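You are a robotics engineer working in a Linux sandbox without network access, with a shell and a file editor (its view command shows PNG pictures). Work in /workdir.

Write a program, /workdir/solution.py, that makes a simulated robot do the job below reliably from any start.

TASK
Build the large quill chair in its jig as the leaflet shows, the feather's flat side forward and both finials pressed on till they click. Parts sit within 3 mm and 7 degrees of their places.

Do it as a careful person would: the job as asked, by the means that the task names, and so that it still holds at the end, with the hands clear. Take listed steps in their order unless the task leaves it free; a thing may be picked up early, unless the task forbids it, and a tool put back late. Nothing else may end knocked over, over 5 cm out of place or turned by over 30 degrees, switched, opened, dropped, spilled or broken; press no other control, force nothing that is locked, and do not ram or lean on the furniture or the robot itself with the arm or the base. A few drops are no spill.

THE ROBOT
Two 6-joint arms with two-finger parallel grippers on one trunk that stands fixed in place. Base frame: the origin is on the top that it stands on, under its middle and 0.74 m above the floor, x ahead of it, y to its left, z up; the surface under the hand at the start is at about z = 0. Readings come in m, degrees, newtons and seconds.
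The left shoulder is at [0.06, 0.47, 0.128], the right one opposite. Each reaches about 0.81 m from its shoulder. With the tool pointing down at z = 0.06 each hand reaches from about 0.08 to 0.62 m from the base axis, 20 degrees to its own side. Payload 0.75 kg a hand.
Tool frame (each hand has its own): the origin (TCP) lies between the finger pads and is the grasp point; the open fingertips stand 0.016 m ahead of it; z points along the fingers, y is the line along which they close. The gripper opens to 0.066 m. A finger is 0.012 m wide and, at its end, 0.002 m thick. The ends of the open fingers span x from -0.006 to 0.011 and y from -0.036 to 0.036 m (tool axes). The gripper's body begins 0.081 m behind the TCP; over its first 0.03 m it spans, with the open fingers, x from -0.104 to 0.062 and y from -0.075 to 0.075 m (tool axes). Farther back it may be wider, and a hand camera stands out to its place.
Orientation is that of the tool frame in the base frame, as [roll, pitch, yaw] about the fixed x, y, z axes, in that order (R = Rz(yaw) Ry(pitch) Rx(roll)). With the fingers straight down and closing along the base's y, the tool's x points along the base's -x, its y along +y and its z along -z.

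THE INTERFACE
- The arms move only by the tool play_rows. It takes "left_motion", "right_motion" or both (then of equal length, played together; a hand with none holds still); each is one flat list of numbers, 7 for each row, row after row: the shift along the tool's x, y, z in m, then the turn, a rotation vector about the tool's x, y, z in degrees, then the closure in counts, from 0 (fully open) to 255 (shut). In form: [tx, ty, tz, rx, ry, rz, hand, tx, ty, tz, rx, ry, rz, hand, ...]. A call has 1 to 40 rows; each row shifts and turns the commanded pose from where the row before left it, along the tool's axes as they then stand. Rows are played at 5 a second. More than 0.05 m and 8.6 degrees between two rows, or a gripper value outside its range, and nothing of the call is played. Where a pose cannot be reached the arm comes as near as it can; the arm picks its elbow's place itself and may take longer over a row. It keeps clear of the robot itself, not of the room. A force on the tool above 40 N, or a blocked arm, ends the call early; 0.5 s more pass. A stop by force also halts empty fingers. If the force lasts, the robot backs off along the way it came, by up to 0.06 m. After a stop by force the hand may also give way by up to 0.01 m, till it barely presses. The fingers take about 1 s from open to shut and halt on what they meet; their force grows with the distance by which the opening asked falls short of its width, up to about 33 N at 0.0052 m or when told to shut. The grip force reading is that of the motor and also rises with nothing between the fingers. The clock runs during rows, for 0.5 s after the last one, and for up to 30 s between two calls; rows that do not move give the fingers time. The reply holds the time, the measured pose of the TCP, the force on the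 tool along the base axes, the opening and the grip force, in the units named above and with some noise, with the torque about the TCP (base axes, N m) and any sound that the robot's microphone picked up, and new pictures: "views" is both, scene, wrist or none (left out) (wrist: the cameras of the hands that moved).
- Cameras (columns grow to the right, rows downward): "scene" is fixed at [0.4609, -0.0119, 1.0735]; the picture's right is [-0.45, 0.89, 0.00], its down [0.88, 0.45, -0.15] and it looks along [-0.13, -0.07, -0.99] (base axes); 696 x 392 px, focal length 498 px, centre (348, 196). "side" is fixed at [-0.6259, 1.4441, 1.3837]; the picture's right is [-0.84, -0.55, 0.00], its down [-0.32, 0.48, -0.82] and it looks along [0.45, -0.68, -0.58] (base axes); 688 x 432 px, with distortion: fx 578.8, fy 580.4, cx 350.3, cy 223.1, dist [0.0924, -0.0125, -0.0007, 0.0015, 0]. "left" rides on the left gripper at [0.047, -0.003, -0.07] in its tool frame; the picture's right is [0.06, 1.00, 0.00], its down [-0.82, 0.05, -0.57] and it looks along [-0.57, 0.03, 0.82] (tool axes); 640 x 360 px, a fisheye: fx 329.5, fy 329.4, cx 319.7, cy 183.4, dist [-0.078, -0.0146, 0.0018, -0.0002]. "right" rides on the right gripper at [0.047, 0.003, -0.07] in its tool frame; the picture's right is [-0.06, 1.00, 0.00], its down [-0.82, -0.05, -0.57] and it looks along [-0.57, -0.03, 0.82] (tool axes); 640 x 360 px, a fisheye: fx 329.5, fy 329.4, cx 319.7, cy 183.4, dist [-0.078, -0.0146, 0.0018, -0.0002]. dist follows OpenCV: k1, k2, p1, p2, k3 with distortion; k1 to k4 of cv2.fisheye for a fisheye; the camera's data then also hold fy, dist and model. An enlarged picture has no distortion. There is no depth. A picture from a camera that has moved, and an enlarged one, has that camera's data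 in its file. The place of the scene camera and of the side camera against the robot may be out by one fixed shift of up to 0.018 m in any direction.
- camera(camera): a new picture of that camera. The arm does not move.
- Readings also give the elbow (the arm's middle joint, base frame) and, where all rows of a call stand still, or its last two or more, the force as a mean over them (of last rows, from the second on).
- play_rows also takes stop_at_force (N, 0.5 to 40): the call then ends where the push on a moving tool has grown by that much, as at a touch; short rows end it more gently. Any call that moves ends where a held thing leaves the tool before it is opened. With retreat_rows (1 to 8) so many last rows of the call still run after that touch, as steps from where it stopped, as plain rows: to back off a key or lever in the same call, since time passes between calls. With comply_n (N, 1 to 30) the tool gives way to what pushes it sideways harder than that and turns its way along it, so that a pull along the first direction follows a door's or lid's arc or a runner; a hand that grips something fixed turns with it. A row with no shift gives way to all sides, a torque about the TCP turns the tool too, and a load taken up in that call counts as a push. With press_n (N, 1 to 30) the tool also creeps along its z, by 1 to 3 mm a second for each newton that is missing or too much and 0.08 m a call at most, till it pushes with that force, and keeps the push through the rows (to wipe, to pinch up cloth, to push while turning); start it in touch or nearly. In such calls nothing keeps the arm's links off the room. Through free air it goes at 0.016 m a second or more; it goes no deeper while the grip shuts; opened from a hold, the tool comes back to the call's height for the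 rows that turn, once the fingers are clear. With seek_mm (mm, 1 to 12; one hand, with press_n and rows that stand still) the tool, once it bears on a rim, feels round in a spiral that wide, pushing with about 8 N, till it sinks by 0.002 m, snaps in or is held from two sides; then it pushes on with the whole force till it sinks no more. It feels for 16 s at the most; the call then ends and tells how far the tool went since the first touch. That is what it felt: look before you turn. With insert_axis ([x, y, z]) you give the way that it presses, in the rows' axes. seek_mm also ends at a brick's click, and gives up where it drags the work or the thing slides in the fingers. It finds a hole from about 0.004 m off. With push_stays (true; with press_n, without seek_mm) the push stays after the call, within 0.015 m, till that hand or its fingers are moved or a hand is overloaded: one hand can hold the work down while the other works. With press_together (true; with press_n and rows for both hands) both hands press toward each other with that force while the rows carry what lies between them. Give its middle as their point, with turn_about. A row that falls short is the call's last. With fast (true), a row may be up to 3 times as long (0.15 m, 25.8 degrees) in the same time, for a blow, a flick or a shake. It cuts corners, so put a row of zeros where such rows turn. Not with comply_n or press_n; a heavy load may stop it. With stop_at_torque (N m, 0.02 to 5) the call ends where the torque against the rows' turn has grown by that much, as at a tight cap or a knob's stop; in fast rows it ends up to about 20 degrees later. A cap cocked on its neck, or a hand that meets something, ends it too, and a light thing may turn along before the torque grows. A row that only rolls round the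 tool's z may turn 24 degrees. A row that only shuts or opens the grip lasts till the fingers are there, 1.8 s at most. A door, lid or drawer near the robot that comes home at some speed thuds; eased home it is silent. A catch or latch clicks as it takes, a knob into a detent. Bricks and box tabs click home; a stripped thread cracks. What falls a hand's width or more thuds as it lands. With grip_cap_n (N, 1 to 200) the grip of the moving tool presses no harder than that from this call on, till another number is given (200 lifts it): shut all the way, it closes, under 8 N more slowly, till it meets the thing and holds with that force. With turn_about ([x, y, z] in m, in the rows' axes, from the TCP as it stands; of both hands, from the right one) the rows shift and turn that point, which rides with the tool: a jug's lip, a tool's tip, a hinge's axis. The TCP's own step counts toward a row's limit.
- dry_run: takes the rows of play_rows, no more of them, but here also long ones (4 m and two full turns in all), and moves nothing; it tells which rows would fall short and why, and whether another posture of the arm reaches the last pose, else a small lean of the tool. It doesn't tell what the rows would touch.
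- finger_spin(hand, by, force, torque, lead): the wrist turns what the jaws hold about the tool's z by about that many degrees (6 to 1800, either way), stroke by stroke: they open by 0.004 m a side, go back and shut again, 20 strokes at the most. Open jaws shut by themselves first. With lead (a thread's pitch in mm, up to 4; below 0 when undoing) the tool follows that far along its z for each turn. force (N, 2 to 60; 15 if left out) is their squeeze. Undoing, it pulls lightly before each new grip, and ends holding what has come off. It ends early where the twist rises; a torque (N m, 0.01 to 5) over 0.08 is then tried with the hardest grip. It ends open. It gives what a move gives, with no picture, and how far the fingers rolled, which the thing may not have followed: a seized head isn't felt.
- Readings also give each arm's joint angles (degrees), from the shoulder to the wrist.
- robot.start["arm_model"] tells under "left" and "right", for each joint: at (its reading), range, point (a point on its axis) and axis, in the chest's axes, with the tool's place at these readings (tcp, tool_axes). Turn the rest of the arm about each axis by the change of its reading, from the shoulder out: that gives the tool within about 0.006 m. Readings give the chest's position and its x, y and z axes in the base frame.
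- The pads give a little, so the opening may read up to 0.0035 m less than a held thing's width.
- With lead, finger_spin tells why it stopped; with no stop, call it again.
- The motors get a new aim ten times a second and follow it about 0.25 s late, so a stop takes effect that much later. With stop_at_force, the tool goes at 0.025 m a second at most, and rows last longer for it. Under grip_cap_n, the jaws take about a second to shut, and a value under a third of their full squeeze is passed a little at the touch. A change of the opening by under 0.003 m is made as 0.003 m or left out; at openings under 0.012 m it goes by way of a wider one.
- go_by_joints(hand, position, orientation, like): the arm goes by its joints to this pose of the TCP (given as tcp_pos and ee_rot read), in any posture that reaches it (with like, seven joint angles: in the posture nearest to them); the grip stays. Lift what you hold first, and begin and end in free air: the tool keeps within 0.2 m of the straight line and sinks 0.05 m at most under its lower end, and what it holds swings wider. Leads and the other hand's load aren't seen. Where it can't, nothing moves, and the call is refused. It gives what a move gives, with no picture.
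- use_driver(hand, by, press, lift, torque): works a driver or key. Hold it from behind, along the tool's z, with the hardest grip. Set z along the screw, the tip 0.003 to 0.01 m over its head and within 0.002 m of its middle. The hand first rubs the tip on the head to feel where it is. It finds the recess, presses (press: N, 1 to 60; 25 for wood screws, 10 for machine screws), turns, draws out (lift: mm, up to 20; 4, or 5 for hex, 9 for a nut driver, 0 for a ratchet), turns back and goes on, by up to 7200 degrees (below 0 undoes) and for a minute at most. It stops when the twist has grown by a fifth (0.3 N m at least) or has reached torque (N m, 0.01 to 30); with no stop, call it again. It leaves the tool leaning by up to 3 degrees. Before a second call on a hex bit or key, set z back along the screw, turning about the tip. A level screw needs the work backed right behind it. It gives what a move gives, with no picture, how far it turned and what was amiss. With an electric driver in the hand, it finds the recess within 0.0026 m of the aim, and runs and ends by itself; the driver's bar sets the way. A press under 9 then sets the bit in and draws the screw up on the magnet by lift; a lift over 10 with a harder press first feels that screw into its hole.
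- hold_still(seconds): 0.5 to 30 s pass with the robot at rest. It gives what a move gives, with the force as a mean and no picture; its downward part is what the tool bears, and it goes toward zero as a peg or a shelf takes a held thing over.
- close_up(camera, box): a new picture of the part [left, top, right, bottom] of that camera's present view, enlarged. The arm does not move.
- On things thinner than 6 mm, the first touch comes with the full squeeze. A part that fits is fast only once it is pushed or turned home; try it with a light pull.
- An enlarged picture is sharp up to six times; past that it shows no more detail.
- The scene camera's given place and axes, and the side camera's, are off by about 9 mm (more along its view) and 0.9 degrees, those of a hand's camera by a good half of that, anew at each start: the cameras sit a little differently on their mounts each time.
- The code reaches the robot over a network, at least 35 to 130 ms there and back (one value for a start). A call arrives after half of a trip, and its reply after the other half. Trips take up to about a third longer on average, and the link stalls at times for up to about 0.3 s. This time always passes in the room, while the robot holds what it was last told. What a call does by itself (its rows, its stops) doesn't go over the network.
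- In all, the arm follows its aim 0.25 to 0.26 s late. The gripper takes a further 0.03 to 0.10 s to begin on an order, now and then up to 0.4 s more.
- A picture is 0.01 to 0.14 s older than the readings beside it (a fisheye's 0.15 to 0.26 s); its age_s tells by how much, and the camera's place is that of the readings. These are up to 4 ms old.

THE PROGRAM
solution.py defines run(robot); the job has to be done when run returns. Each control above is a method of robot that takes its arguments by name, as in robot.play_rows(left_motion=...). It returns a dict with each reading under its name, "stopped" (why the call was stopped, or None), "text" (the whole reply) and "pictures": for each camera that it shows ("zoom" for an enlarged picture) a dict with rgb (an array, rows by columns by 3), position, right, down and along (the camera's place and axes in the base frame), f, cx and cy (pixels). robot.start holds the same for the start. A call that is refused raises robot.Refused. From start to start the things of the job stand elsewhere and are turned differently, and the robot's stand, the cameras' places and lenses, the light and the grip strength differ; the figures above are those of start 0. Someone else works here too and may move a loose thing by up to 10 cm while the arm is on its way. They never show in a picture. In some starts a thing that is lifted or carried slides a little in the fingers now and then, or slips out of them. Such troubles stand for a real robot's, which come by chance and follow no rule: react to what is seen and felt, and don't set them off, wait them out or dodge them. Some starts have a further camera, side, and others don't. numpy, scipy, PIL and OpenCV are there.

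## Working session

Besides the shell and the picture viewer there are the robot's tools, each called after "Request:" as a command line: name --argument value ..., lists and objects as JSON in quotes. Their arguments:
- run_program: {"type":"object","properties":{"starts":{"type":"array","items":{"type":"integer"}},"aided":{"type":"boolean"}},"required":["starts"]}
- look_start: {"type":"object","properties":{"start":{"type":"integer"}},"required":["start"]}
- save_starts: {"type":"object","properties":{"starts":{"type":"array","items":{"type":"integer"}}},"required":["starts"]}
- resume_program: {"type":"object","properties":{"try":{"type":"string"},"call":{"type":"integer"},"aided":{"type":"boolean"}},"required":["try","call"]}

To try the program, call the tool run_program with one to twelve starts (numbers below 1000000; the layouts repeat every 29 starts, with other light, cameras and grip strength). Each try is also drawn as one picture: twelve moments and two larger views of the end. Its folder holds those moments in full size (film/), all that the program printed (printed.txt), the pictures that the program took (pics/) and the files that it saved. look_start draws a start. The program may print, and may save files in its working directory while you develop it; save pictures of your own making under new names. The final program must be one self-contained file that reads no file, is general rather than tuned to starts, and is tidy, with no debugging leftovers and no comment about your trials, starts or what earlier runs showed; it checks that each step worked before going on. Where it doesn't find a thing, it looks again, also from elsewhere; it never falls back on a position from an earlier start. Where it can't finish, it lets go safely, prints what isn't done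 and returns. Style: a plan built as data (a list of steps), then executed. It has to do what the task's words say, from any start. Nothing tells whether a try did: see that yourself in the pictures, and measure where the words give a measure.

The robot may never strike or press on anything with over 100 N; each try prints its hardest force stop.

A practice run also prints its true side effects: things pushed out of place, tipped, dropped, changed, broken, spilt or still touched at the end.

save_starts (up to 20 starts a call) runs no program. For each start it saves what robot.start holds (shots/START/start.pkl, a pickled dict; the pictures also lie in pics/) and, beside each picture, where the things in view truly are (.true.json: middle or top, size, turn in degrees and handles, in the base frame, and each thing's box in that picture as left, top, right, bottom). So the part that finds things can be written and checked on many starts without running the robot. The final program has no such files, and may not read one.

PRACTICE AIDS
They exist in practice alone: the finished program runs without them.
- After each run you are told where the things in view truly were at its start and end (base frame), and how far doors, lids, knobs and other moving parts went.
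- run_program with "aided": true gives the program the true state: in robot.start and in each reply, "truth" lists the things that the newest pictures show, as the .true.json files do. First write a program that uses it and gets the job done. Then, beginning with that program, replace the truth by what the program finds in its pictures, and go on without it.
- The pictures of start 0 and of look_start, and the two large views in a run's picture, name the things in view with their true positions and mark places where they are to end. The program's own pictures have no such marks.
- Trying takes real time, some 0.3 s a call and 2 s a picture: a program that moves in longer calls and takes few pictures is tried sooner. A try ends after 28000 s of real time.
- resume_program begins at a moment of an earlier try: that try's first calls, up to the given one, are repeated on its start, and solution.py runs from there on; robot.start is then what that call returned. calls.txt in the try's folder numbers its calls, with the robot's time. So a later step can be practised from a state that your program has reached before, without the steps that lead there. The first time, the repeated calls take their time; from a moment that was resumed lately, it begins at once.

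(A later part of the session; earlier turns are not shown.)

```bash
cd /workdir/dev; cat p6_job.py p7_plan.py
```

```text
# ---------------------------------------------------------------- handling parts

PAD = np.array([2.8, 0, 8])
Grasp = collections.namedtuple("Grasp", "arm hold width approach opening twin short cost")
Grasp.__doc__ = """An arm; its tool's pose in the part's frame and the width between the fingers, once shut and on the
way in; the twin of the goal that the part goes to; how far short of it the fingers let go; how awkward it all is."""
# Ways in where room is tight: the hand comes askew (closing squares the part) or less wide open (mm to spare).
KNACKS = [(np.eye(3), 13), (np.eye(3), 7)] + [
    (rot(axis, side * angle * DEG), spare) for axis, angle, spare in ((Y, 8, 10), (X, 8, 10), (Z, 20, 14), (Z, 45, 22))
    for side in (1, -1)]


def lifted(place, height):
    return pose((0, 0, height)) @ place


def backed(tool, distance):
    return tool @ pose((0, 0, -distance))


def settled(place):
    """A pose made upright if it leans by less than pictures can tell."""
    return flat(*place[:3, 3], yaw_of(place)) if lean_of(place) < 1.8 * DEG else place


def grip_doubt(hold, shift, turn):
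    """The covariance of a part's pose from deviations along and about the gripping pads' axes."""
    j = carry(hold @ pose(PAD))
    return j @ spread(shift, turn) @ j.T


class Builder(Bench):
    """Finds, takes, fits and checks the parts."""

    def __init__(self, robot):
        super().__init__(robot)
        self.done = {"jig": self.jig}

    # ------------------------------------------------------------ finding

    def leaf_through(self, part, album):
        """The places at which the pictures seem to show a part, the likeliest first."""
        ground, found = self.ground(part), []
        for arm, picture, place in album:
            view = View(picture, place)
            block_fingers(view, arm.eye, 66)
            found.append(self.spot(arm, [view], part, ground))
            if found[-1][0] > 0.8:
                break
        return [place for score, place in sorted(found, key=lambda f: -f[0]) if score > 0.42]

    def inspect(self, arm, views, part):
        """Make sure of a loose part's pose from close by; False if it is not about there."""
        if part.name in RODS and lean_of(part.pose) < 20 * DEG:
            return self.measure(arm, views, part, [part.pose], spread((0.5, 0.5, 3), 1.5), wide=True) > 0.5
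        ground = self.ground(part)
        ground = ground[np.linalg.norm((ground - part.centre())[:, :2], axis=1) < 22]
        score, place = self.spot(arm, views, part, ground)
        if score > 0.5:
            self.measure(arm, views, part, [place], self.lying_doubt(part))
        return score > 0.5

    def view_closely(self, part, turn=0):
        """Bring a camera near a part's believed place and look at it."""
        at = part.centre()
        lean = 35 if at[2] > 45 else 0
        for arm in sorted(self.arms, key=lambda a: norm(apply(a.stand, a.shoulder) - at)):
            if not arm.held and self.gaze(arm, at, 125 + 1.2 * part.radius, turn * arm.side, lean):
                return arm, self.look(arm, [(at, part.radius + 12)], [part])
        raise Trouble(f"no camera gets near the {part.name}")

    def find(self, part):
        """Find a loose part: at its believed place, in the last picture, or by looking round again."""
        def places():
            if part.pose is not None:
                yield part.pose
            part.pose = None
            yield from self.leaf_through(part, self.album[-1:])[:1]
            for shift in (0, 1):
                self.album = []
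                for arm in self.arms:
                    self.scan(arm, shift)
                yield from self.leaf_through(part, self.album)[:3]

        for place in places():
            part.pose, part.cov = place, self.lying_doubt(part)
            arm, views = self.view_closely(part)
            if self.inspect(arm, views, part):
                return
            self.album.append((arm, views[0].picture, views[0].pose))
            part.pose = None
        raise Trouble(f"the {part.name} is not to be found")

    # ------------------------------------------------------------ choosing a grasp

    def seating(self, step, height):
        """The part's level pose when its underside is at that height of what it goes on."""
        at = np.array([apply(settled(self.done[name].pose), (x, y, height)) for name, x, y in step.onto])
        own, middle = np.array(step.own, float), at.mean(0)
        yaw = wrap(yaw_of(self.done[step.onto[0][0]].pose), np.pi)
        if len(own) > 1:
            yaw = np.angle(np.sum((at - middle)[:, :2] @ (1, 1j) * (own @ (1, -1j))))
        return flat(*middle, yaw)

    def choose(self, part, mouth, home, knack=KNACKS[0]):
        """The best way to take a part and bring it by way of the mouth (None: nowhere) to its home, or None."""
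        def approach(place, hold):
            grip = pose(apply(place @ hold, PAD))
            return grip @ pose(r=knack[0]) @ inv(grip) @ place @ hold

        def easiest(arm, place, hold, aim=np.matmul):
            postures = [arm.solve(inv(arm.stand) @ aim(twin, hold)) for twin in part.twins(place)]
            costs = [strain(q) + 30 * (twin @ hold)[2, 1] ** 2 if arm.allows(q) else np.inf
                     for q, twin in zip(postures, part.twins(place))]
            return [(costs[k], k) for k in np.argsort(costs)[:7] if costs[k] < 14]

        @functools.lru_cache(None)
        def taking(k, twin):
            arm, hold, width = holds[k]
            tool = approach(part.twins(part.pose)[twin], hold)
            if not arm.reaches(tool, backed(tool, 35), lifted(tool, 30)):
                return np.inf
            room = self.clearance(arm, tool, width, ignore=[part])
            for back in (0, 10, 22, 35):
                if room > 0:
                    room = min(room, self.clearance(arm, backed(tool, back), min(66, width + knack[1])) - back / 15)
            return 2 * np.exp(-room / 2) if room > 0 else np.inf

        @functools.lru_cache(None)
        def fitting(k, twin):
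            if mouth is None:
                return 0, 0
            arm, hold, width = holds[k]
            top, bottom = (part.twins(place)[twin] @ hold for place in (mouth, home))
            depth = norm(top[:3, 3] - bottom[:3, 3])
            for short in np.arange(0, max(0.6 * depth, 3) if depth > 30 or part.name == "pad" else 1, 2 + depth // 25):
                tool = lifted(bottom, short)
                if not arm.reaches(tool, backed(tool, 35), lifted(top, 24)):
                    continue
                way = (tool, lifted(tool, (depth - short) / 2), lifted(top, 10), backed(tool, 15), backed(tool, 35))
                room = min(self.clearance(arm, t, min(66, width + 8), ignore=[part]) for t in way)
                if room > 0.5:
                    return 3 * np.exp(-room / 3) + short / 15, short
            return np.inf, 0

        holds, options = [], []
        for arm, (point, angle, width, leans, drawback) in itertools.product(self.arms, part.handles):
            for lean in leans:
                hold = pointing(point, angle * DEG, lean * DEG)
                picks = easiest(arm, part.pose, hold @ pose(-PAD), approach)
                places = easiest(arm, mouth, hold @ pose(-PAD)) if picks and mouth is not None else [(0, 0)]
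                for deep in (8,) if part.name in RODS and lean_of(part.pose) < 1 else (8, 6, 4.5, 3.5):
                    shifted = hold @ pose(-PAD - (0, 0, 8 - deep))
                    foot = apply(inv(shifted @ arm.eye), (0, 0, 0))
                    blind = max(0, np.arctan2(abs(foot[1]), foot[2]) / DEG - 24) / 3 if part.turns == 24 else 0
                    holds.append((arm, shifted, width))
                    base = drawback + 0.25 * (8 - deep) + blind + (lean / 45) ** 2
                    options += [(base + a + 1.5 * b, len(holds) - 1, i, j) for a, i in picks for b, j in places]
        best = (np.inf,)
        for base, k, i, j in sorted(options):
            if base > best[0]:
                break
            if taking(k, i) < np.inf:
                best = min(best, (base + taking(k, i) + fitting(k, j)[0], k, i, j))
        if best[0] == np.inf:
            return None
        cost, k, i, j = best
        arm, hold, width = holds[k]
        hold = part.twins(np.eye(4))[i] @ hold
        return Grasp(arm, hold, width, inv(part.pose) @ approach(part.pose, hold), min(66, width + knack[1]),
                     (j - i) % part.turns, fitting(k, j)[1], cost)

    def route(self, step, part):
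        """A grasp that takes the part home, or one and a place to lay it from where that is much easier."""
        mouth, home, lying = self.seating(step, step.gates[0]), self.seating(step, step.home), part.pose
        for knack in KNACKS:
            direct = self.choose(part, mouth, home, knack)
            if direct and (direct.cost < 11 or part.name in RODS):
                return direct, None
            if not direct and not self.choose(part, None, None, knack):
                continue
            for place in itertools.islice(self.free_places(part), 30):
                part.pose = place
                onward = self.choose(part, mouth, home)
                part.pose = lying
                grasp = onward and onward.cost < 8 and self.choose(part, lifted(place, 5), place, knack)
                if grasp and (not direct or grasp.cost < direct.cost + 2):
                    return grasp, part.twins(place)[grasp.twin]
            if direct:
                return direct, None
        raise Trouble(f"there is no way to take the {part.name}")

    def free_places(self, part):
        """Poses in which a part could lie on the mat, clear of all else; those near the jig's front first."""
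        spots = grid(np.arange(-135, 61, 32.5), np.arange(-360, 361, 30), [MAT])
        fixtures = Shape()
        fixtures.boxes = self.mat.shape.boxes[1:]
        others = [(fixtures, np.eye(4))] + [(p.shape, inv(p.pose)) for p in self.standing() if p is not part]
        turns = np.arange(0, 360 / (part.turns if part.turns < 24 else 1), 45) * DEG
        while len(spots):
            spot = spots[np.argmin(np.hypot(spots[:, 0] + 100, np.abs(spots[:, 1]) - 170))]
            places = [flat(*spot, turn) @ part.rest for turn in turns]
            places = [p for p in places if min(s.gap(apply(back @ p, part.hull)).min() for s, back in others) > 12]
            yield from places
            spots = spots[np.linalg.norm(spots - spot, axis=1) > (70 if places else 1)]

    # ------------------------------------------------------------ taking and laying down

    def grab(self, part, grasp):
        """Close the fingers on a part and measure how it sits in them."""
        arm, hold = grasp.arm, grasp.hold
        self.make_way(arm)
        arm.grip(grasp.opening)
        self.travel(arm, arm.reach(backed(part.pose @ grasp.approach, 35)))
        views = self.look(arm, [(part.centre(), part.radius)], [part])
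        believed = part.pose
        if self.measure(arm, views, part, [part.pose], part.cov + spread((0.5, 0.5, 0.1), 1), wide=True) < 0.45:
            part.pose = believed
            raise Trouble(f"the {part.name} is not where it was")
        if part.turns == 24:
            m = believed[:3, :3].T @ part.pose[:3, :3]
            part.pose = part.pose @ flat(0, 0, 0, np.arctan2(m[0, 1] - m[1, 0], m[0, 0] + m[1, 1]))
        tool = part.pose @ grasp.approach
        arm.creep(backed(tool, 16) if part.name in RODS else lifted(tool, 16), 5)
        arm.settle(lifted(tool, 0.5), PAD, 1.4, 1.6)
        arm.grip(0)
        arm.play([arm.order] * 2)
        if not -5 < arm.width - grasp.width < 2.5:
            raise Trouble(f"the fingers close to {arm.width:.0f} mm on the {part.name}")
        views = self.look(arm, [(part.centre(), part.radius)], [part], touching=True)
        tool = views[0].pose @ inv(arm.eye)
        off = to_twist(inv(tool @ pose(PAD)) @ part.pose @ hold @ pose(PAD)) * (0, 1, 0, 1, 0, 1)
        squared = tool @ pose(PAD) @ from_twist(-off) @ inv(tool @ pose(PAD)) @ part.pose
        self.measure(arm, views, part, [squared], grip_doubt(hold, (0.4, 1, 0.4), (1, 0.6, 1)), wide=True)
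        part.anchor = part.pose = inv(views[0].pose) @ part.pose
        part.rides, arm.held = True, part

    def take(self, part, grasp):
        self.grab(part, grasp)
        grasp.arm.glide(lifted(grasp.arm.tool(), 30), pace=8, free=False)

    def check_hold(self, arm, views):
        """Measure how the held part sits in the fingers."""
        part = arm.held
        pad = inv(arm.eye) @ pose(PAD)
        slides = np.arange(-10, 10.1, 1.0)
        moves = pad @ from_twists(grid(slides, [0], slides, [0], np.arange(-20, 21, 2) * DEG, [0])) @ inv(pad)
        part.pose = part.anchor
        starts = self.likely(arm, views[0], part, moves, 2)
        hold = inv(arm.eye @ part.anchor)
        share = self.measure(arm, views, part, starts, grip_doubt(hold, (0.5, 0.5, 0.5), (0.7, 1.5, 0.7)))
        if np.abs(apply(part.pose, part.hull) - apply(part.anchor, part.hull)).max() > 2.5:
            part.anchor = part.pose
        if arm.width < 3 or share < 0.3:
            raise Trouble(f"the {part.name} is not seen in the fingers")

    def let_go(self, arm, place):
        """Open the fingers and draw them back from the part, which is then believed to be at the place."""
        part = arm.held
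        arm.grip(min(66, arm.width + 9))
        arm.play([arm.order])
        part.pose, part.rides, arm.held = place, False, None
        arm.creep(backed(arm.tool(), 35), 6, free=False)

    def lay_down(self, arm, place):
        part = arm.held
        self.travel(arm, arm.reach(lifted(place, 20) @ inv(arm.eye @ part.pose)))
        self.check_hold(arm, self.look(arm))
        for height in (9, 0):
            arm.creep(lifted(place, height) @ inv(arm.eye @ part.pose), free=height > 0)
        self.let_go(arm, place)

    def fetch(self, step, part):
        """Take a part so that it can be fitted; if it lies too awkwardly for that, lay it better first."""
        for _ in range(3):
            if part.name not in RODS or part.strayed:
                self.find(part)
            part.strayed = True
            grasp, place = self.route(step, part)
            self.take(part, grasp)
            if place is None:
                return grasp
            self.lay_down(grasp.arm, place)
        raise Trouble(f"the {part.name} does not come to lie well")

    # ------------------------------------------------------------ checking and building

    def sits(self, arm, step, part):
        """Look whether a released part is home; if it is hard to see, look from elsewhere."""
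        for other in self.done.values():
            other.cov = other.cov + spread((0.3, 0.3, 0.05), (0.2, 0.2, 0.5))
        home = part.pose
        moves = from_twists(grid([0], [0], np.arange(-6, step.gates[0] - step.home + 3, 0.7), [0], [0], [0]))
        for turn in (None, 40, -10):
            part.pose = home
            arm, views = self.view_closely(part, turn) if turn else (arm, self.look(arm, [(part.centre(), part.radius)], [part]))
            starts = self.likely(arm, views[0], part, moves, 1.5)
            if self.measure(arm, views, part, starts, spread((0.3, 0.3, 2), 1.5)) > 0.45:
                return norm((part.pose - home)[:3, 3]) < 2.3 and lean_of(part.pose) < 4 * DEG
        raise Trouble(f"the {part.name} is not seen in its place")

    def build(self, step):
        part = next(p for p in self.parts if p.name == step.kind and not p.built)
        grasp = self.fetch(step, part)
        for _ in range(3):
            Fitting(self, step, grasp).run()
            if self.sits(grasp.arm, step, part):
                part.built, self.done[step.name] = True, part
                return
            self.grab(part, grasp._replace(approach=grasp.hold))
        raise Trouble(f"the {part.name} does not stay home")

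    def take_stock(self):
        self.survey()
        for part in self.parts:
            if part.pose is None:
                found = self.leaf_through(part, self.album)
                if found:
                    part.pose, part.cov = found[0], self.lying_doubt(part)


class Fitting:
    """Threads a held part through its gates and brings it home. Heights are those of the step."""

    def __init__(self, builder, step, grasp):
        self.builder, self.step, self.grasp = builder, step, grasp
        self.arm, self.part = grasp.arm, grasp.arm.held
        self.bottom = step.home + grasp.short
        self.now = self.height(self.arm.camera())

    def place(self, height):
        return self.part.twins(self.builder.seating(self.step, height))[self.grasp.twin]

    def tool(self, height):
        return self.place(height) @ inv(self.arm.eye @ self.part.pose)

    def foot(self):
        return (self.arm.eye @ self.part.pose)[:3, 3]

    def height(self, camera):
        """The height of the part's highest hole or peg."""
        points = apply(camera @ self.part.pose, [(x, y, 0) for x, y in self.step.own])
        return points[:, 2].max() - self.place(0)[2, 3]

    def look(self, touching=True):
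        spot = self.place(min(self.now, self.step.gates[0]))[:3, 3], 18 if self.part.radius < 14 or self.part.name in RODS else 0.8 * self.part.radius
        views = self.builder.look(self.arm, [spot], touching=touching)
        self.builder.check_hold(self.arm, views)
        self.now, self.tilt = self.height(views[0].pose), lean_of(views[0].pose @ self.part.pose)

    def creep(self, height, free=False):
        self.arm.creep(self.tool(height), free=free)
        self.now = self.height(self.arm.camera())

    def press(self, height, force, keep=1.0, pace=1.5):
        self.arm.press(self.tool(height), self.foot(), force, keep, pace)
        self.now = self.height(self.arm.camera())

    def passes(self, gate):
        """Try to get through a gate: a loose sleeve by its own way down, a close fit under a light push."""
        loose = len(self.step.gates) > 1
        for force in (0, 0, 5) if loose else (5, 7):
            if force:
                self.press(min(gate - 1.5, self.now), force)
            else:
                self.creep(min(gate, self.now) - 6)
            if gate - self.bottom > 10:
                self.look()
                if self.tilt > 4 * DEG:
                    break
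            if self.now < gate - 3.2 or not loose and self.now > gate - 0.7:
                break
        return self.now < gate - 3.2

    def slides_home(self):
        while self.now > self.bottom + 20:
            before = self.now
            self.creep(before - 16)
            if self.now > before - 9:
                self.press(self.now, 6)
                self.look()
                if self.now > before - 6:
                    return False
        if self.grasp.short:
            self.creep(self.bottom + 2)
            return True
        for force in self.step.forces:
            self.press(max(self.bottom, self.now - 2) if self.step.clicks else self.bottom, force, 1.2 / force, 2.5)
            self.look()
            if self.now < self.bottom + 2.2 and (not self.step.clicks or "click" in self.arm.heard):
                return True
        return False

    def run(self):
        arm, gates = self.arm, self.step.gates
        arm.heard, passed = "", sum(self.now < gate - 3.2 for gate in gates)
        if norm((arm.camera() @ self.part.pose - self.place(self.now))[:2, 3]) > 15:
            self.builder.travel(arm, arm.reach(self.tool(gates[0] + 24)))
            self.creep(gates[0] + 15, free=True)
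            passed = 0
        elif not passed:
            self.creep(gates[0] + 9)
        for attempt in range(1, 13):
            for gate in gates[passed:]:
                if not passed:
                    self.look(touching=False)
                aside = 0.8 if self.part.name == "pad" else 1.3
                arm.settle(self.tool(min(self.now, gate + 5) if passed else gate + 5), self.foot(), aside, 2.5)
                self.now = self.height(arm.camera())
                if not self.passes(gate):
                    break
                passed += 1
            if passed == len(gates) and self.slides_home():
                return self.builder.let_go(arm, self.place(self.step.home))
            passed = 0 if attempt % 3 == 0 else min(passed, len(gates) - 1)
            self.creep(max(self.now + 4, gates[passed] + 9))
        raise Trouble(f"the {self.part.name} does not go in")


# ---------------------------------------------------------------- the plan

# A step: the kind of part; the points of finished things that it goes on and its own matching points;
# the heights in those things' frames at which its underside meets them (gates) and is home; the forces
# with which it is pressed home, one after the other; and whether it has to click.
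Step = collections.namedtuple("Step", "name kind onto own gates home forces clicks", defaults=[(4, 8), False])
LEGS = ["rear right leg", "front right leg", "rear left leg", "front left leg"]
POSTS = ["left post", "right post"]
ON_LEGS, ON_POSTS = ([(name, 0, 0) for name in names] for names in (LEGS, POSTS))
MIDDLE, ENDS = [(0, 0)], [(0, 36), (0, -36)]
PLAN = [
    *[Step(name, "leg", [("jig", *hole)], MIDDLE, [26], 8) for name, hole in zip(LEGS, LEG_HOLES)],
    Step("stretcher", "stretcher", ON_LEGS, LEG_HOLES, [87, 78.5], 35),
    Step("seat", "seat", ON_LEGS, LEG_HOLES, [87], 78),
    Step("pad", "pad", [("seat", 0, 0)], MIDDLE, [10], 4),
    *[Step(name, "post", [("seat", *hole)], MIDDLE, [10], 1) for name, hole in zip(POSTS, POST_HOLES)],
    Step("back rail", "rail", ON_POSTS, ENDS, [133, 113.5], 28),
    Step("feather", "feather", [("back rail", 0, 0)], MIDDLE, [9], 0),
    Step("crest", "crest", ON_POSTS, ENDS, [133], 113),
    *[Step(name, "finial", [("crest", *end)], MIDDLE, [20], 12, (9, 14, 20, 27, 33), True)
      for name, end in zip(("first finial", "second finial"), ENDS)],
]


def run(robot):
    builder = Builder(robot)
    builder.take_stock()
    for step in PLAN:
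        builder.build(step)
```

```bash
cd /workdir/dev; cat dbg.py devlib.py build.sh sum.sh t3.py t4.py vs.py ed.py lay.py draw.py; ls /workdir /workdir/runs | tail -70
```

```text
# ======== development hook (not part of the final program)
import pickle, time, traceback, sys, os
np.set_printoptions(precision=1, suppress=True, linewidth=220)
LOG = open('log.txt', 'a', buffering=1)
class Proxy:
    def __init__(s, r, n=0): s.r, s.n, s.start, s.Refused, s.t = r, n, r.start, r.Refused, 0
    def __getattr__(s, k):
        def f(**a):
            s.n += 1; o = getattr(s.r, k)(**a); s.t = o.get('t', s.t)
            snd = [l for l in o['text'].split('\n') if 'sound' in l.lower() or 'click' in l.lower() or 'thud' in l.lower()]
            if snd or o.get('stopped'): log('   !!', o.get('stopped'), snd)
            return o
        return f
P = None; NPIC = [0]
def log(*a): print(*[f'{x:.2f}' if isinstance(x, float) else x for x in a], file=LOG)
def tw(a, b): return to_twist(inv(a) @ b) * [1, 1, 1, 57.3, 57.3, 57.3]
def dump(b, arm, views, tag):
    NPIC[0] += 1; ims = [cv2.resize(draw(v, b.in_sight(v, arm)), (480, 480), interpolation=cv2.INTER_AREA) for v in views]
    cv2.putText(ims[0], f'{NPIC[0]} {tag}', (3, 15), 0, .5, (0, 255, 255), 1); cv2.imwrite(f'v{NPIC[0]:03d}.jpg', np.hstack(ims)); return f'v{NPIC[0]}'
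def hook(cls, name, after):
    f = getattr(cls, name)
    def g(*a, **k):
        t = time.process_time()
        try: r = f(*a, **k)
        except Trouble as e: log('   trouble in', name, e); raise
        after(r, time.process_time() - t, *a, **k); return r
    setattr(cls, name, g)
def _reg(r, t, b, arm, views, doubted=(), touching=False):
    u = [x for x in b.in_sight(views[0], arm) if x not in doubted and not x.rides]
    d = (views[0].pose @ inv(arm.eye))[:3, 3] - b.before[:3, 3]
    if len(arm.sights) > 6 or not r: log(f'  look#{P.n}', arm.hand[0], 'ok' if r else 'FAIL', 'T' * touching, f'{sum(x.matched for x in u):.0f}/{sum(x.seen for x in u)}', 'd', d, *[f'{x.name}:{x.share():.1f}' for x in u if x.seen > 25 and x.share() < .5], '' if r else dump(b, arm, views, 'fail'))
_r = Bench.register
def reg(b, arm, *a, **k): b.before = arm.tool(); return _r(b, arm, *a, **k)
Bench.register = reg; hook(Bench, 'register', _reg)
def _meas(r, t, b, arm, views, part, starts, cov, wide=False):
    who = sys._getframe(2).f_code.co_name
    if who == 'judge': return
    W = views[0].pose @ part.pose if part.rides else part.pose
    log('   meas', who, part.name, f'{r:.2f}/{part.seen}', 'd', tw(starts[0], part.pose), 'at', W[:3, 3], 'ax', W[:2, 2] * 57.3, f'yaw {yaw_of(W) / DEG:.1f}', dump(b, arm, views, who))
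hook(Bench, 'measure', _meas)
def _fine(name):
    f0 = getattr(Arm, name)
    def g(arm, goal, *a, **k):
        p = (arm.eye @ arm.held.pose)[:3, 3] if arm.held else PAD; f = lambda: apply(arm.tool(), p) - apply(goal, p)
        b = f(); f0(arm, goal, *a, **k)
        log('    ' + name, a[1:2] or '', b, '->', f(), 'turn', turn_of(arm.tool()[:3, :3] @ goal[:3, :3].T) / DEG, f"Fz {arm.reply[arm.hand + '_wrist_force'][2]:.0f}")
    setattr(Arm, name, g)
_fine('creep'); _fine('press')
hook(Arm, 'grip', lambda r, t, arm, o, **k: log('    grip', o, 'width', arm.width))
def _choose(r, t, b, step, part):
    g, home = r[0], b.seating(step, step.home) if r[1] is None else r[1]
    if r[1] is not None: g = g._replace(twin=0); log(' RELAY')
    a, c = part.pose @ g.hold, part.twins(home)[g.twin] @ g.hold
    hd = lambda T: f'head {np.arctan2(T[1, 1], T[0, 1]) / DEG - 90:.0f} lean {np.arcsin(-T[2, 0]) / DEG:.0f} q {(g.arm.solve(inv(g.arm.stand) @ T) / DEG).round()}'
    log(' choose', g.arm.hand, apply(g.hold, PAD), hd(a), '->', hd(c), 'short', g.short, 'cost', g.cost, 'opening', g.opening, f'{t:.0f}s')
hook(Builder, 'route', _choose)
hook(Builder, 'sits', lambda r, t, b, arm, step, part: log('  sits', r))
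def save(b, name):
    album, b.album, b.robot = b.album, [], None
    for a in b.arms: a.robot = None
    _K(open(f'state_{name}.pkl', 'wb')).dump((b, P.n, NPIC[0]))
    b.album, b.robot = album, P
    for a in b.arms: a.robot = P
class _K(pickle.Pickler):
    def persistent_id(s, o): return o.__name__ if isinstance(o, type) and o.__name__ in ('Builder', 'Arm', 'Part', 'Body', 'Shape', 'View', 'Step', 'Grasp') else None
class _U(pickle.Unpickler):
    def persistent_load(s, n): return globals()[n]
_build = Builder.build
def build(b, step):
    k = PLAN.index(step); save(b, k); log(f'== {k} {step.name} call {P.n} t {P.t:.0f} cpu {time.process_time():.0f}')
    if k > LAST: raise SystemExit
    return _build(b, step)
Builder.build = build
_run = run
def run(robot):
    global P
    P = Proxy(robot)
    try:
        if RESUME:
            b, P.n, NPIC[0] = _U(open(RESUME, 'rb')).load(); b.robot = P
            for a in b.arms: a.robot = P; pass
            for step in PLAN[int(RESUME.split('_')[-1][:-4]):]: b.build(step)
        else: _run(P)
    except SystemExit: pass
    except Exception: log(traceback.format_exc()); print(traceback.format_exc()[-300:])
    log('end call', P.n, 't', P.t, 'cpu', time.process_time())
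import json,glob,pickle,os,sys,time
for _f in sorted(glob.glob('/workdir/dev/p[0-9]*.py')): exec(compile(open(_f).read(),_f,'exec'))
np.set_printoptions(precision=2,suppress=True,linewidth=200)
def loadpic(f):
    c=json.load(open(f[:-3]+'json')); c['rgb']=cv2.imread(f)[...,::-1].copy(); return c
exec(open('/workdir/dev/draw.py').read())
def sheet(ims,n,name='m'):
    ims=list(ims)+[ims[0]*0]*(-len(ims)%n)
    cv2.imwrite(f'/workdir/pics/{name}.png',np.vstack([np.hstack(ims[i:i+n]) for i in range(0,len(ims),n)]))
class _U(pickle.Unpickler):
    def persistent_load(s, n): return globals()[n]
def state(run,k):
    return _U(open(sorted(glob.glob(f'/workdir/runs/{run}*'))[0]+f'/state_{k}.pkl','rb')).load()[0]
def pics(run,*calls):
    d=sorted(glob.glob(f'/workdir/runs/{run}*'))[0]; C=[int(l.split()[0]) for l in open(d+'/calls.txt') if 'close_up' in l]
    F=sorted(glob.glob(d+'/pics/*_zoom.png'),key=lambda f:int(os.path.basename(f).split('_')[0])); M=dict(zip(C[::-1],F[::-1]))
    return [loadpic(M[c]) for c in calls]
def relook(b,arm,run,calls,width=None,doubted=(),touching=False):
    views=[View(p) for p in pics(run,*calls)]
    if width is not None: arm.width=width
    arm.q=arm.solve(views[0].given@inv(arm.mount))
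    for v in views: block_fingers(v,arm.eye,arm.width)
    print('reg',b.register(arm,views,doubted,touching)); return views
def show(b,arm,views,size=480): return [cv2.resize(draw(v,b.in_sight(v,arm)),(size,size),interpolation=cv2.INTER_AREA) for v in views]
#!/bin/bash
# build.sh LAST [RUN STEP]
cd /workdir/dev; R=None; [ -n "$2" ] && R="'/workdir/runs/$2/state_$3.pkl'" && grep "^== $3 " ../runs/$2/log.txt
(cat p[1-9]*.py; echo; echo "LAST, RESUME = $1, $R"; cat draw.py dbg.py) > ../solution.py; python -m py_compile ../solution.py
for r in ../runs/$1*; do echo "$(basename $r): $(grep '^==' $r/log.txt | awk '{printf "%s:%s ",$2,$(NF-2)}') $(grep 'end call' $r/log.txt)"; grep -nE "trouble|^[A-Za-z<>_.]*(Error|Trouble)|!!|FAIL|choose none" $r/log.txt | cut -c1-150 | head -${2:-8}; done
exec(open('devlib.py').read())
from lay import truths
import copy
FLIP=int(sys.argv[2]) if len(sys.argv)>2 else 0
def scene(s,k,rng):
    T,y0=truths(s); y0*=1000
    b=state('037_start0',0); arms=b.arms
    for a in arms: a.stand=pose((0,-80-y0,0))@a.stand; a.last_sight=None
    class R: pass
    b.parts=[Part(p.name,p.pose,p.cov) for p in b.parts]
    fin=[p for p in b.parts if p.name=='finial']
    for t in T:
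        c=np.array(t['centre'])*1000-(360,y0,0); yaw=(t.get('yaw',0)+90)*DEG
        kind=[k2 for k2,n in (('seat','seat frame'),('crest','crest'),('pad','pad'),('finial','finial')) if n in t['name']]
        if not kind: continue
        p=fin.pop() if kind[0]=='finial' else [p for p in b.parts if p.name==kind[0]][0]
        R=rot(Z,yaw)
        if kind[0]=='finial': R=rot(Z,yaw-15*DEG+rng.uniform(-.25,.25)+np.pi*((FLIP+len(fin))%2))@p.rest[:3,:3]; c[2]+=.2
        if kind[0]=='seat' and t['tilt']:
            d=unit((c-((-10,295,0) if c[0]<100 else (0,339,0)))*(1,1,0)); R=rot(np.cross(Z,d),t['tilt']*DEG)@R
        p.pose=pose(c-R@p.middle,R)
    for step in PLAN[:k]: finish(b,step)
    return b
def finish(b,step):
    p=next(p for p in b.parts if p.name==step.kind and not p.built); p.pose=b.seating(step,step.home); p.built=True; b.done[step.name]=p
def hd(g,T): return f'h{np.arctan2(T[1, 1], T[0, 1]) / DEG - 90:.0f} l{np.arcsin(-T[2, 0]) / DEG:.0f} s{strain(g.arm.solve(inv(g.arm.stand) @ T)):.1f}'
if __name__=='__main__':
  rng=np.random.default_rng(int(sys.argv[2]) if len(sys.argv)>2 else 0)
  for s in eval(sys.argv[1]):
    b=scene(s,5,rng); out=[]
    for step in PLAN[5:]:
        part=next(p for p in b.parts if p.name==step.kind and not p.built)
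        if part.name in ('seat','pad','crest','finial'):
            h=b.seating(step,step.home); t=time.time()
            try:
                g,pl=b.route(step,part); sk=turn_of((part.pose@g.approach@inv(part.pose@g.hold))[:3,:3])/DEG
                out.append(f'{part.name} {g.arm.hand[0]} {g.cost:.0f}'+(f' RELAY {pl[:2,3].round()}' if pl is not None else '')+(f' KNACK {sk.round()} {g.opening}' if g.opening!=min(66,g.width+13) else '')+(f' {time.time()-t:.0f}s' if time.time()-t>5 else ''))
            except Trouble: out.append(f'{part.name} NONE {part.centre().round()} ax{np.arctan2(part.pose[1,2],part.pose[0,2])/DEG:.0f} {time.time()-t:.0f}s')
        finish(b,step)
    print(s,' | '.join(out),flush=True)
exec(open('devlib.py').read())
def raw(run,calls,crop=None):
    out=[]
    for c,p in zip(calls,pics(run,*calls)):
        im=p['rgb'][::-1,::-1,::-1].astype(float); im=np.clip(255*(im/np.percentile(im,99))**.7,0,255).astype(np.uint8)
        im=cv2.resize(np.ascontiguousarray(im),(360,360),interpolation=cv2.INTER_AREA); cv2.putText(im,f'{run[-2:]}:{c}',(3,15),0,.5,(0,255,255),1); out.append(im)
    return out
if __name__=='__main__': sheet(raw('038_start30',[438,441,444,447,450,453])+raw('038_start61',[433,436,439,442,445,448]),4)
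import sys,cv2,numpy as np,glob
r=sorted(glob.glob('/workdir/runs/'+sys.argv[1]+'*'))[0]; ims=[]
for n in sys.argv[2:]:
    im=cv2.imread(f'{r}/v{int(n.rstrip("wz")):03d}.jpg'); L=[im[:,i:i+480] for i in range(0,im.shape[1],480)]
    ims+=L[:1] if n[-1]=='w' else L[-1:] if n[-1]=='z' else L
n=min(len(ims),4 if len(ims)>6 else 3 if len(ims)!=4 else 2); ims+=[ims[0]*0]*(-len(ims)%n); im=np.vstack([np.hstack(ims[i:i+n]) for i in range(0,len(ims),n)])
if n==4: im=cv2.resize(im,None,fx=.75,fy=.75,interpolation=cv2.INTER_AREA)
cv2.imwrite('/workdir/pics/m.png',im)
def sub(f,*pairs):
    f='/workdir/dev/'+f; s=open(f).read()
    for a,b in pairs:
        assert s.count(a)==1,(f,a,s.count(a)); s=s.replace(a,b)
    open(f,'w').write(s)
def between(f,a,b,new):
    f='/workdir/dev/'+f; s=open(f).read(); assert s.count(a)==1,(a,s.count(a)); i=s.index(a); j=s.index(b,i) if b else len(s)
    open(f,'w').write(s[:i]+new+s[j:])
import json,glob
def truths(s):
    T={}
    for f in sorted(glob.glob(f'/workdir/shots/{s}/pics/*.true.json')):
        d=json.load(open(f))
        for t in (d if isinstance(d,list) else d.get('things',[])): T[(t['name'],tuple(t['centre']))]=t
    y0=[t['centre'][1] for t in T.values() if 'jig' in t['name'] or 'board' in t['name']]
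    return list(T.values()), (y0[0] if y0 else -0.13)
if __name__=='__main__':
  for s in range(11,29):
    T,y0=truths(s)
    print(s,int(y0*1000),*[f"{k}({t['centre'][0]*1000-360:.0f},{(t['centre'][1]-y0)*1000:.0f},{t['centre'][2]*1000:.0f}|{t['yaw']:.0f},{t['tilt']})" for k,n in (('S','seat frame'),('C','crest'),('P','pad'),('F','finial')) for t in T if n in t['name']])
def draw(v,bodies,scale=1,gain=None):
    im=v.rgb[...,::-1]; im=np.clip(255*(im/np.percentile(im,99))**.75,0,255).astype(np.uint8)
    im=np.ascontiguousarray(cv2.resize(im,None,fx=scale,fy=scale,interpolation=cv2.INTER_CUBIC))
    for b in bodies:
        m=v.edges(b,bodies,5)
        if not len(m[0]): continue
        n,fd,w=v.match(b,m,3); uv=v.project(apply(v.relative(b),m[0])); d=np.abs(((fd-uv)*n).sum(1))
        for p,ww,dd in zip(uv,w,d):
            cv2.circle(im,tuple(int(x) for x in ((p+.5)*scale-.5)*16),int(16*scale**.5),(0,255,0) if ww>.3 and dd<1.2*v.zoom else (255,0,255),-1,cv2.LINE_AA,4)
    return np.ascontiguousarray(im[::-1,::-1])
dev
dev_bak1
dev_bak2
pics
runs
shots
solution.py
start0
tab.py
tab.txt

/workdir/runs:
002_start1
004_start11
005_start11
006_start11
007_start0
008_start0
008_start29
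008_start3
009_start0
010_start0
011_start29
011_start32
012_start0
012_start1
012_start7
013_start1
013_start13
013_start16
013_start18
013_start2
013_start24
013_start26
013_start5
014_start0
015_start0
016_start0
017_start0
018_start0
019_start0
020_start0
021_start0
022_start0
023_start0
024_start0
025_start1
026_start1
027_start0
028_start0
029_start0
030_start0
031_start1
032_start0
033_start0
034_start1
035_start1
036_start0
036_start2
036_start4
037_start0
037_start1
037_start18
037_start2
037_start4
037_start7
038_start30
038_start37
038_start53
038_start61
```

```bash
cd /workdir/runs/038_start30; ls | grep -v '^v[0-9]' ; tail -30 calls.txt | cut -c1-250; cat printed.txt | tail; sed -n '/^== 12/,$p' log.txt | cut -c1-200
```

```text
calls.txt
film
film.png
log.txt
pics
printed.txt
solution.py
state_0.pkl
state_1.pkl
state_10.pkl
state_11.pkl
state_12.pkl
state_2.pkl
state_3.pkl
state_4.pkl
state_5.pkl
state_6.pkl
state_7.pkl
state_8.pkl
state_9.pkl
480 969.4 s play_rows
481 972.2 s play_rows
482 976.6 s play_rows
483 979.4 s play_rows
484 979.5 s close_up
485 979.5 s close_up
486 983.0 s play_rows
487 985.8 s play_rows
488 990.4 s play_rows
489 993.2 s play_rows
490 993.2 s close_up
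491 993.3 s close_up
492 996.9 s play_rows
493 1001.3 s play_rows
494 1004.0 s play_rows
495 1004.1 s close_up
496 1004.2 s close_up
497 1007.7 s play_rows
498 1012.1 s play_rows
499 1014.9 s play_rows
500 1014.9 s close_up
501 1015.0 s close_up
502 1018.5 s play_rows
503 1022.9 s play_rows
504 1025.7 s play_rows
505 1025.8 s close_up
506 1025.8 s close_up
507 1029.2 s play_rows
508 1033.8 s play_rows
509 1036.6 s play_rows
44, in build
    return _build(b, step)
  File "solution.py", line 1614, in build
    Fitting(self, step, grasp).run()
    ~~~~~~~~~~~~~~~~~~~~~~~~~~~~~~^^
  File "solution.py", line 1725, in run
    raise Trouble(f"the {self.part.name} does not go in")
<run_path>.Trouble: the finial does not go in

== 12 first finial call 414 t 824 cpu 144
    grip 66 width 65.80
  look#418 r ok  210/221 d [-0.3  0.4  0.3] 
   meas inspect finial 0.90/185 d [ 0.1  0.   0.   0.1 -0.3  0. ] at [  16.2 -388.    16.2] ax [-24.8 -51.3] yaw -125.5 v78
 choose right [-3.4  0.  15.5] head -116 lean -34 q [-32.  11. 126.  41.  57.  56.] -> head 44 lean 50 q [ 45. -16. 117.   1.  28.  -2.] short 0.00 cost 4.39 opening 28 0s
    grip 28 width 27.70
  look#422 r ok  166/170 d [ 0.4 -0.1  0.3] 
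   meas grab finial 0.89/214 d [-0.3 -0.3 -0.  -1.4 -0.1 -0. ] at [  16.  -387.8   16.5] ax [-23.5 -51.8] yaw -125.3 v79
    creep  [ -9.2 -14.9  12.1] -> [-0.7  1.3  0.5] turn [ 0.1  0.3 -0. ] Fz -1
    creep  [-0.7  1.3 16. ] -> [-0.6  0.3  0.4] turn [-0.3 -0.1  0.1] Fz -0
    grip 0 width 13.20
  look#428 r ok T 96/96 d [ 0.6 -0.1  0.1] 
   meas grab finial 0.91/150 d [-0.1  0.  -0.1  0.1 -0.3 -0. ] at [  15.8 -387.6   16.6] ax [-23.6 -51.8] yaw -122.5 v80
    creep  [ 1.  -1.7  4.5] -> [ 1.9 -0.9  1.3] turn [ 0.1 -0.1  0.1] Fz 1
  look#433 r ok  678/770 d [-2.  -0.5 -0.2] 
   meas check_hold finial 0.91/118 d [ 0.1  0.  -0.   0.2 -0.  -0. ] at [  5.1 -37.8 245.5] ax [-0.1 -0.2] yaw 44.4 v81
    creep  [ 0.2 -1.5 11. ] -> [ 0.  -0.8 -0.2] turn [-0.2  0.  -0. ] Fz -2
    press (5,) [ 0.  -0.8  6.3] -> [-0.8 -1.8 -4.4] turn [-0.5  0.6 -0.2] Fz 3
    press (9,) [-0.8 -1.8  2. ] -> [ 1.1 -1.5  1.9] turn [ 0.1 -0.2 -0.3] Fz -1
  look#438 r ok T 543/838 d [-0.9  1.4 -1.1] post:0.1 rail:0.3 
   meas check_hold finial 0.86/132 d [ 0.3 -0.1 -0.1 -0.3 -0.4  0. ] at [  5.8 -36.4 222.4] ax [-1.2 -0.1] yaw 44.2 v82
    press (14,) [ 1.5 -1.4  1.9] -> [-0.2 -1.2  1.1] turn [-0.4 -0.2 -0.1] Fz -1
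  look#441 r ok T 443/852 d [ 0.   0.2 -0.6] post:0.2 rail:0.1 crest:0.3 
   meas check_hold finial 0.84/127 d [-0.   0.1  0.   0.1  1.6  0. ] at [  4.6 -37.5 222.2] ax [1.4 1.5] yaw 44.1 v83
    press (20,) [-0.5 -1.3  1.2] -> [ 0.1 -1.   0.2] turn [ 0.2  0.  -0.2] Fz 3
  look#444 r ok T 468/806 d [-2.5 -0.7 -0.1] post:0.3 crest:0.4 
   meas check_hold finial 0.82/131 d [ 1.  -0.3  0.2 -0.7 -3.1 -0. ] at [  3.8 -37.6 221.9] ax [-4.1 -2.8] yaw 43.9 v84
    press (27,) [ 1.  -0.5  0.4] -> [-0.6 -1.9 -3.7] turn [-0.8  0.5  0.1] Fz 0
  look#447 r ok T 523/912 d [ 0.   0.3 -1.3] post:0.2 rail:0.4 crest:0.3 
   meas check_hold finial 0.74/86 d [ 1.5  0.1  6.   0.  -2.9  0. ] at [  5.  -37.1 222.3] ax [1.  0.3] yaw 44.3 v85
    press (33,) [-0.2 -1.   2.1] -> [ 0.8 -4.  -1. ] turn [-0.5 -0.1 -0.1] Fz -3
  look#450 r ok T 412/836 d [ 0.3  2.4 -1. ] post:0.2 post:0.4 rail:0.1 crest:0.3 
   meas check_hold finial 0.67/70 d [  3.6  -0.1   1.3  -0.1 -13.   -0. ] at [  8.9 -35.6 220.8] ax [-9.5 -8.3] yaw 44.1 v86
    creep  [  3.5  -1.5 -16.7] -> [ 0.7 -1.2 -0. ] turn [-0.2 -0.1 -0.4] Fz -2
  look#453 r ok  645/1295 d [ 0.4  0.5 -0.1] post:0.2 post:0.4 seat:0.1 rail:0.2 crest:0.2 
   meas check_hold finial 0.77/101 d [-0.8  0.1 -0.3  0.3  1.7  0. ] at [  5.5 -37.5 238.2] ax [1.4 1.2] yaw 43.7 v87
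    creep  [ 0.6 -1.2  3.7] -> [ 1.3 -0.4 -1.2] turn [-0.3  0.1 -0.1] Fz 2
    creep  [ 1.3 -0.4 -1.2] -> [ 0.9 -1.  -0.4] turn [-0.2  0.1 -0.3] Fz 1
    press (5,) [ 0.9 -1.   6.1] -> [ 0.8 -1.8  2.5] turn [ 0.  -0.3 -0.4] Fz 6
    creep  [ 0.8 -1.8 -8. ] -> [-0.2 -0.6  1. ] turn [ 0.  -0.2 -0.1] Fz 0
  look#459 r ok  661/1258 d [ 0.4 -0.  -0.4] post:0.3 post:0.4 rail:0.2 crest:0.3 
   meas check_hold finial 0.77/101 d [-0.6  0.1 -0.3  0.5  1.2 -0. ] at [  5.3 -37.1 239.1] ax [-0.3 -0.4] yaw 44.0 v88
    creep  [ 0.2 -0.7  4.8] -> [-0.9 -0.7  1.9] turn [-0.1 -0.3 -0.2] Fz -1
    press (5,) [-0.9 -0.7  8.4] -> [ 0.8 -0.5  2.2] turn [ 0.3 -0.4 -0.3] Fz 6
    creep  [ 0.8 -0.5 -8.3] -> [-0.5 -0.7 -0.1] turn [ 0.1 -0.1 -0.2] Fz 0
  look#464 r ok  649/1261 d [-0.1 -0.2  0.2] post:0.2 post:0.4 seat:0.1 rail:0.2 crest:0.2 
   meas check_hold finial 0.79/102 d [-0.7  0.1 -0.3  0.5  1.7  0. ] at [  4.5 -37.4 238.6] ax [0.3 0.5] yaw 43.9 v89
    creep  [-0.3 -1.2  3.8] -> [-0.2 -0.4 -0.4] turn [-0.3  0.2  0. ] Fz -3
    press (5,) [-0.2 -0.4  6.1] -> [ 0.5 -0.7  2.2] turn [ 0.3 -0.3 -0. ] Fz 8
    creep  [ 0.5 -0.7 -8.3] -> [-0.2 -0.8 -0.3] turn [-0. -0.  0.] Fz -3
  look#469 r ok  630/1269 d [-0.4  0.3 -0. ] post:0.2 post:0.3 seat:0.3 rail:0.2 crest:0.2 
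   meas check_hold finial 0.76/102 d [-0.6  0.1 -0.3  0.4  1.  -0. ] at [  4.5 -36.9 238.3] ax [-0.6 -0.5] yaw 44.2 v90
    creep  [-0.2 -0.4  3.8] -> [-1.7  0.1  1.3] turn [ 0.  -0.2  0.3] Fz -3
    creep  [-1.7  0.1  1.3] -> [ 0.1 -0.  -0.3] turn [-0.   0.1 -0.2] Fz -4
    press (5,) [ 0.1 -0.   6.2] -> [ 1.8 -0.   2.3] turn [ 0.3 -0.3 -0.1] Fz 7
    creep  [ 1.8 -0.  -8.2] -> [ 0.2  0.7 -1.8] turn [0.  0.2 0. ] Fz -3
  look#475 r ok  636/1315 d [-1.3  0.8  0. ] post:0.3 post:0.2 rail:0.2 crest:0.1 
   meas check_hold finial 0.78/102 d [-0.7  0.1 -0.3  0.4  1.4  0. ] at [  4.1 -35.  236.8] ax [0.  0.4] yaw 43.9 v91
    press (5,) [-0.7  1.   8.7] -> [1.7 0.  1.6] turn [ 0.3 -0.4 -0.2] Fz 4
    creep  [ 1.7  0.  -8.9] -> [ 0.8  0.7 -2.1] turn [-0.1  0.2 -0.2] Fz 1
  look#479 r ok  664/1259 d [ 0.4 -0.3  0.2] post:0.2 post:0.3 rail:0.2 crest:0.2 
   meas check_hold finial 0.77/101 d [-0.6  0.1 -0.3  0.4  1.2  0. ] at [  6.4 -36.  236.7] ax [ 0.1 -0.1] yaw 44.0 v92
    creep  [1.6 0.4 1.9] -> [1.7 1.3 0.2] turn [ 0.1 -0.1 -0.1] Fz -2
    creep  [1.7 1.3 0.2] -> [ 0.5  0.2 -1.2] turn [-0.1  0.2 -0.1] Fz -3
    press (5,) [0.5 0.2 5.3] -> [ 0.8 -0.4  2.2] turn [ 0.2 -0.2 -0.4] Fz 7
    creep  [ 0.8 -0.4 -8.3] -> [-0.8  0.2 -0.5] turn [-0.   0.2  0.1] Fz -5
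  look#485 r ok  633/1325 d [-0.9  0.6 -0.3] post:0.2 post:0.2 rail:0.3 crest:0.1 
   meas check_hold finial 0.78/101 d [-0.7  0.1 -0.3  0.4  1.3  0. ] at [  3.3 -35.6 237.8] ax [0.  0.2] yaw 44.1 v93
    creep  [-1.5  0.5  3.4] -> [-0.1  1.1  2.6] turn [ 0.3 -0.1 -0. ] Fz 2
    creep  [-0.1  1.1  2.6] -> [0.5 0.7 1.3] turn [ 0.2 -0.2 -0. ] Fz 0
    press (5,) [0.5 0.7 7.8] -> [ 0.9 -0.6  2.3] turn [ 0.4 -0.3 -0.2] Fz 8
    creep  [ 0.9 -0.6 -8.2] -> [ 0.1 -0.2 -0.7] turn [ 0.1 -0.  -0.1] Fz 0
  look#491 r ok  682/1261 d [ 0.4  0.  -0. ] post:0.3 post:0.3 rail:0.2 crest:0.3 
   meas check_hold finial 0.77/101 d [-0.7  0.1 -0.3  0.3  1.5  0. ] at [  5.4 -36.6 237.9] ax [0.2 0.2] yaw 44.1 v94
    creep  [ 0.7 -0.4  3.4] -> [-0.3  0.8 -1.1] turn [-0.1  0.1  0.4] Fz 2
    press (5,) [-0.3  0.8  5.4] -> [ 0.6 -0.6  2.1] turn [ 0.4 -0.2 -0.2] Fz 8
    creep  [ 0.6 -0.6 -8.4] -> [-0.1 -0.4 -0. ] turn [ 0.  -0.2 -0.2] Fz 1
  look#496 r ok  641/1285 d [-0.6 -0.3 -0.4] post:0.2 post:0.3 rail:0.2 crest:0.2 
   meas check_hold finial 0.77/100 d [-0.7  0.1 -0.3  0.3  1.2  0. ] at [  4.5 -37.1 238.2] ax [-0.5 -0.3] yaw 43.9 v95
    creep  [-0.1 -1.   3.5] -> [ 0.6 -0.1 -0.1] turn [ 0.  -0.1 -0.3] Fz 3
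    press (5,) [ 0.6 -0.1  6.4] -> [-0.2 -0.5  2. ] turn [ 0.2 -0.  -0.3] Fz 8
    creep  [-0.2 -0.5 -8.5] -> [-0.4 -0.3 -1.1] turn [-0.1  0.1 -0. ] Fz 1
  look#501 r ok  662/1274 d [-0.2  0.5  0.4] post:0.2 post:0.2 rail:0.1 crest:0.3 
   meas check_hold finial 0.76/101 d [-0.7  0.1 -0.3  0.4  1.5  0. ] at [  4.5 -36.2 237.9] ax [0.3 0.3] yaw 44.0 v96
    creep  [-0.3  0.   3.1] -> [-0.2  0.1 -1.3] turn [-0.1  0.2 -0.2] Fz 1
    press (5,) [-0.2  0.1  5.2] -> [0.1 0.1 2.1] turn [ 0.3 -0.2 -0.1] Fz 8
    creep  [ 0.1  0.1 -8.4] -> [-0.6  0.4 -0.5] turn [ 0.  0. -0.] Fz -4
  look#506 r ok  668/1308 d [-1.3  0.5 -0.5] post:0.3 post:0.2 rail:0.1 crest:0.2 
   meas check_hold finial 0.77/101 d [-0.7  0.1 -0.3  0.3  1.4  0. ] at [  3.3 -35.6 237.7] ax [-0.4  0.1] yaw 43.9 v97
    creep  [-1.5  0.6  3.1] -> [-0.3  0.8  1.1] turn [-0.  -0.2 -0.1] Fz -2
    press (5,) [-0.3  0.8  7.6] -> [0.4 0.6 1.6] turn [ 0.2 -0.5  0.2] Fz 9
    creep  [ 0.4  0.6 -8.9] -> [-0.3  0.3 -0.8] turn [-0.  -0.1 -0. ] Fz -3
Traceback (most recent call last):
  File "solution.py", line 1855, in run
    else: _run(P)
          ~~~~^^^
  File "solution.py", line 1756, in run
    builder.build(step)
    ~~~~~~~~~~~~~^^^^^^
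  File "solution.py", line 1844, in build
    return _build(b, step)
  File "solution.py", line 1614, in build
    Fitting(self, step, grasp).run()
    ~~~~~~~~~~~~~~~~~~~~~~~~~~~~~~^^
  File "solution.py", line 1725, in run
    raise Trouble(f"the {self.part.name} does not go in")
<run_path>.Trouble: the finial does not go in

end call 509 t 1036.60 cpu 158.68
```

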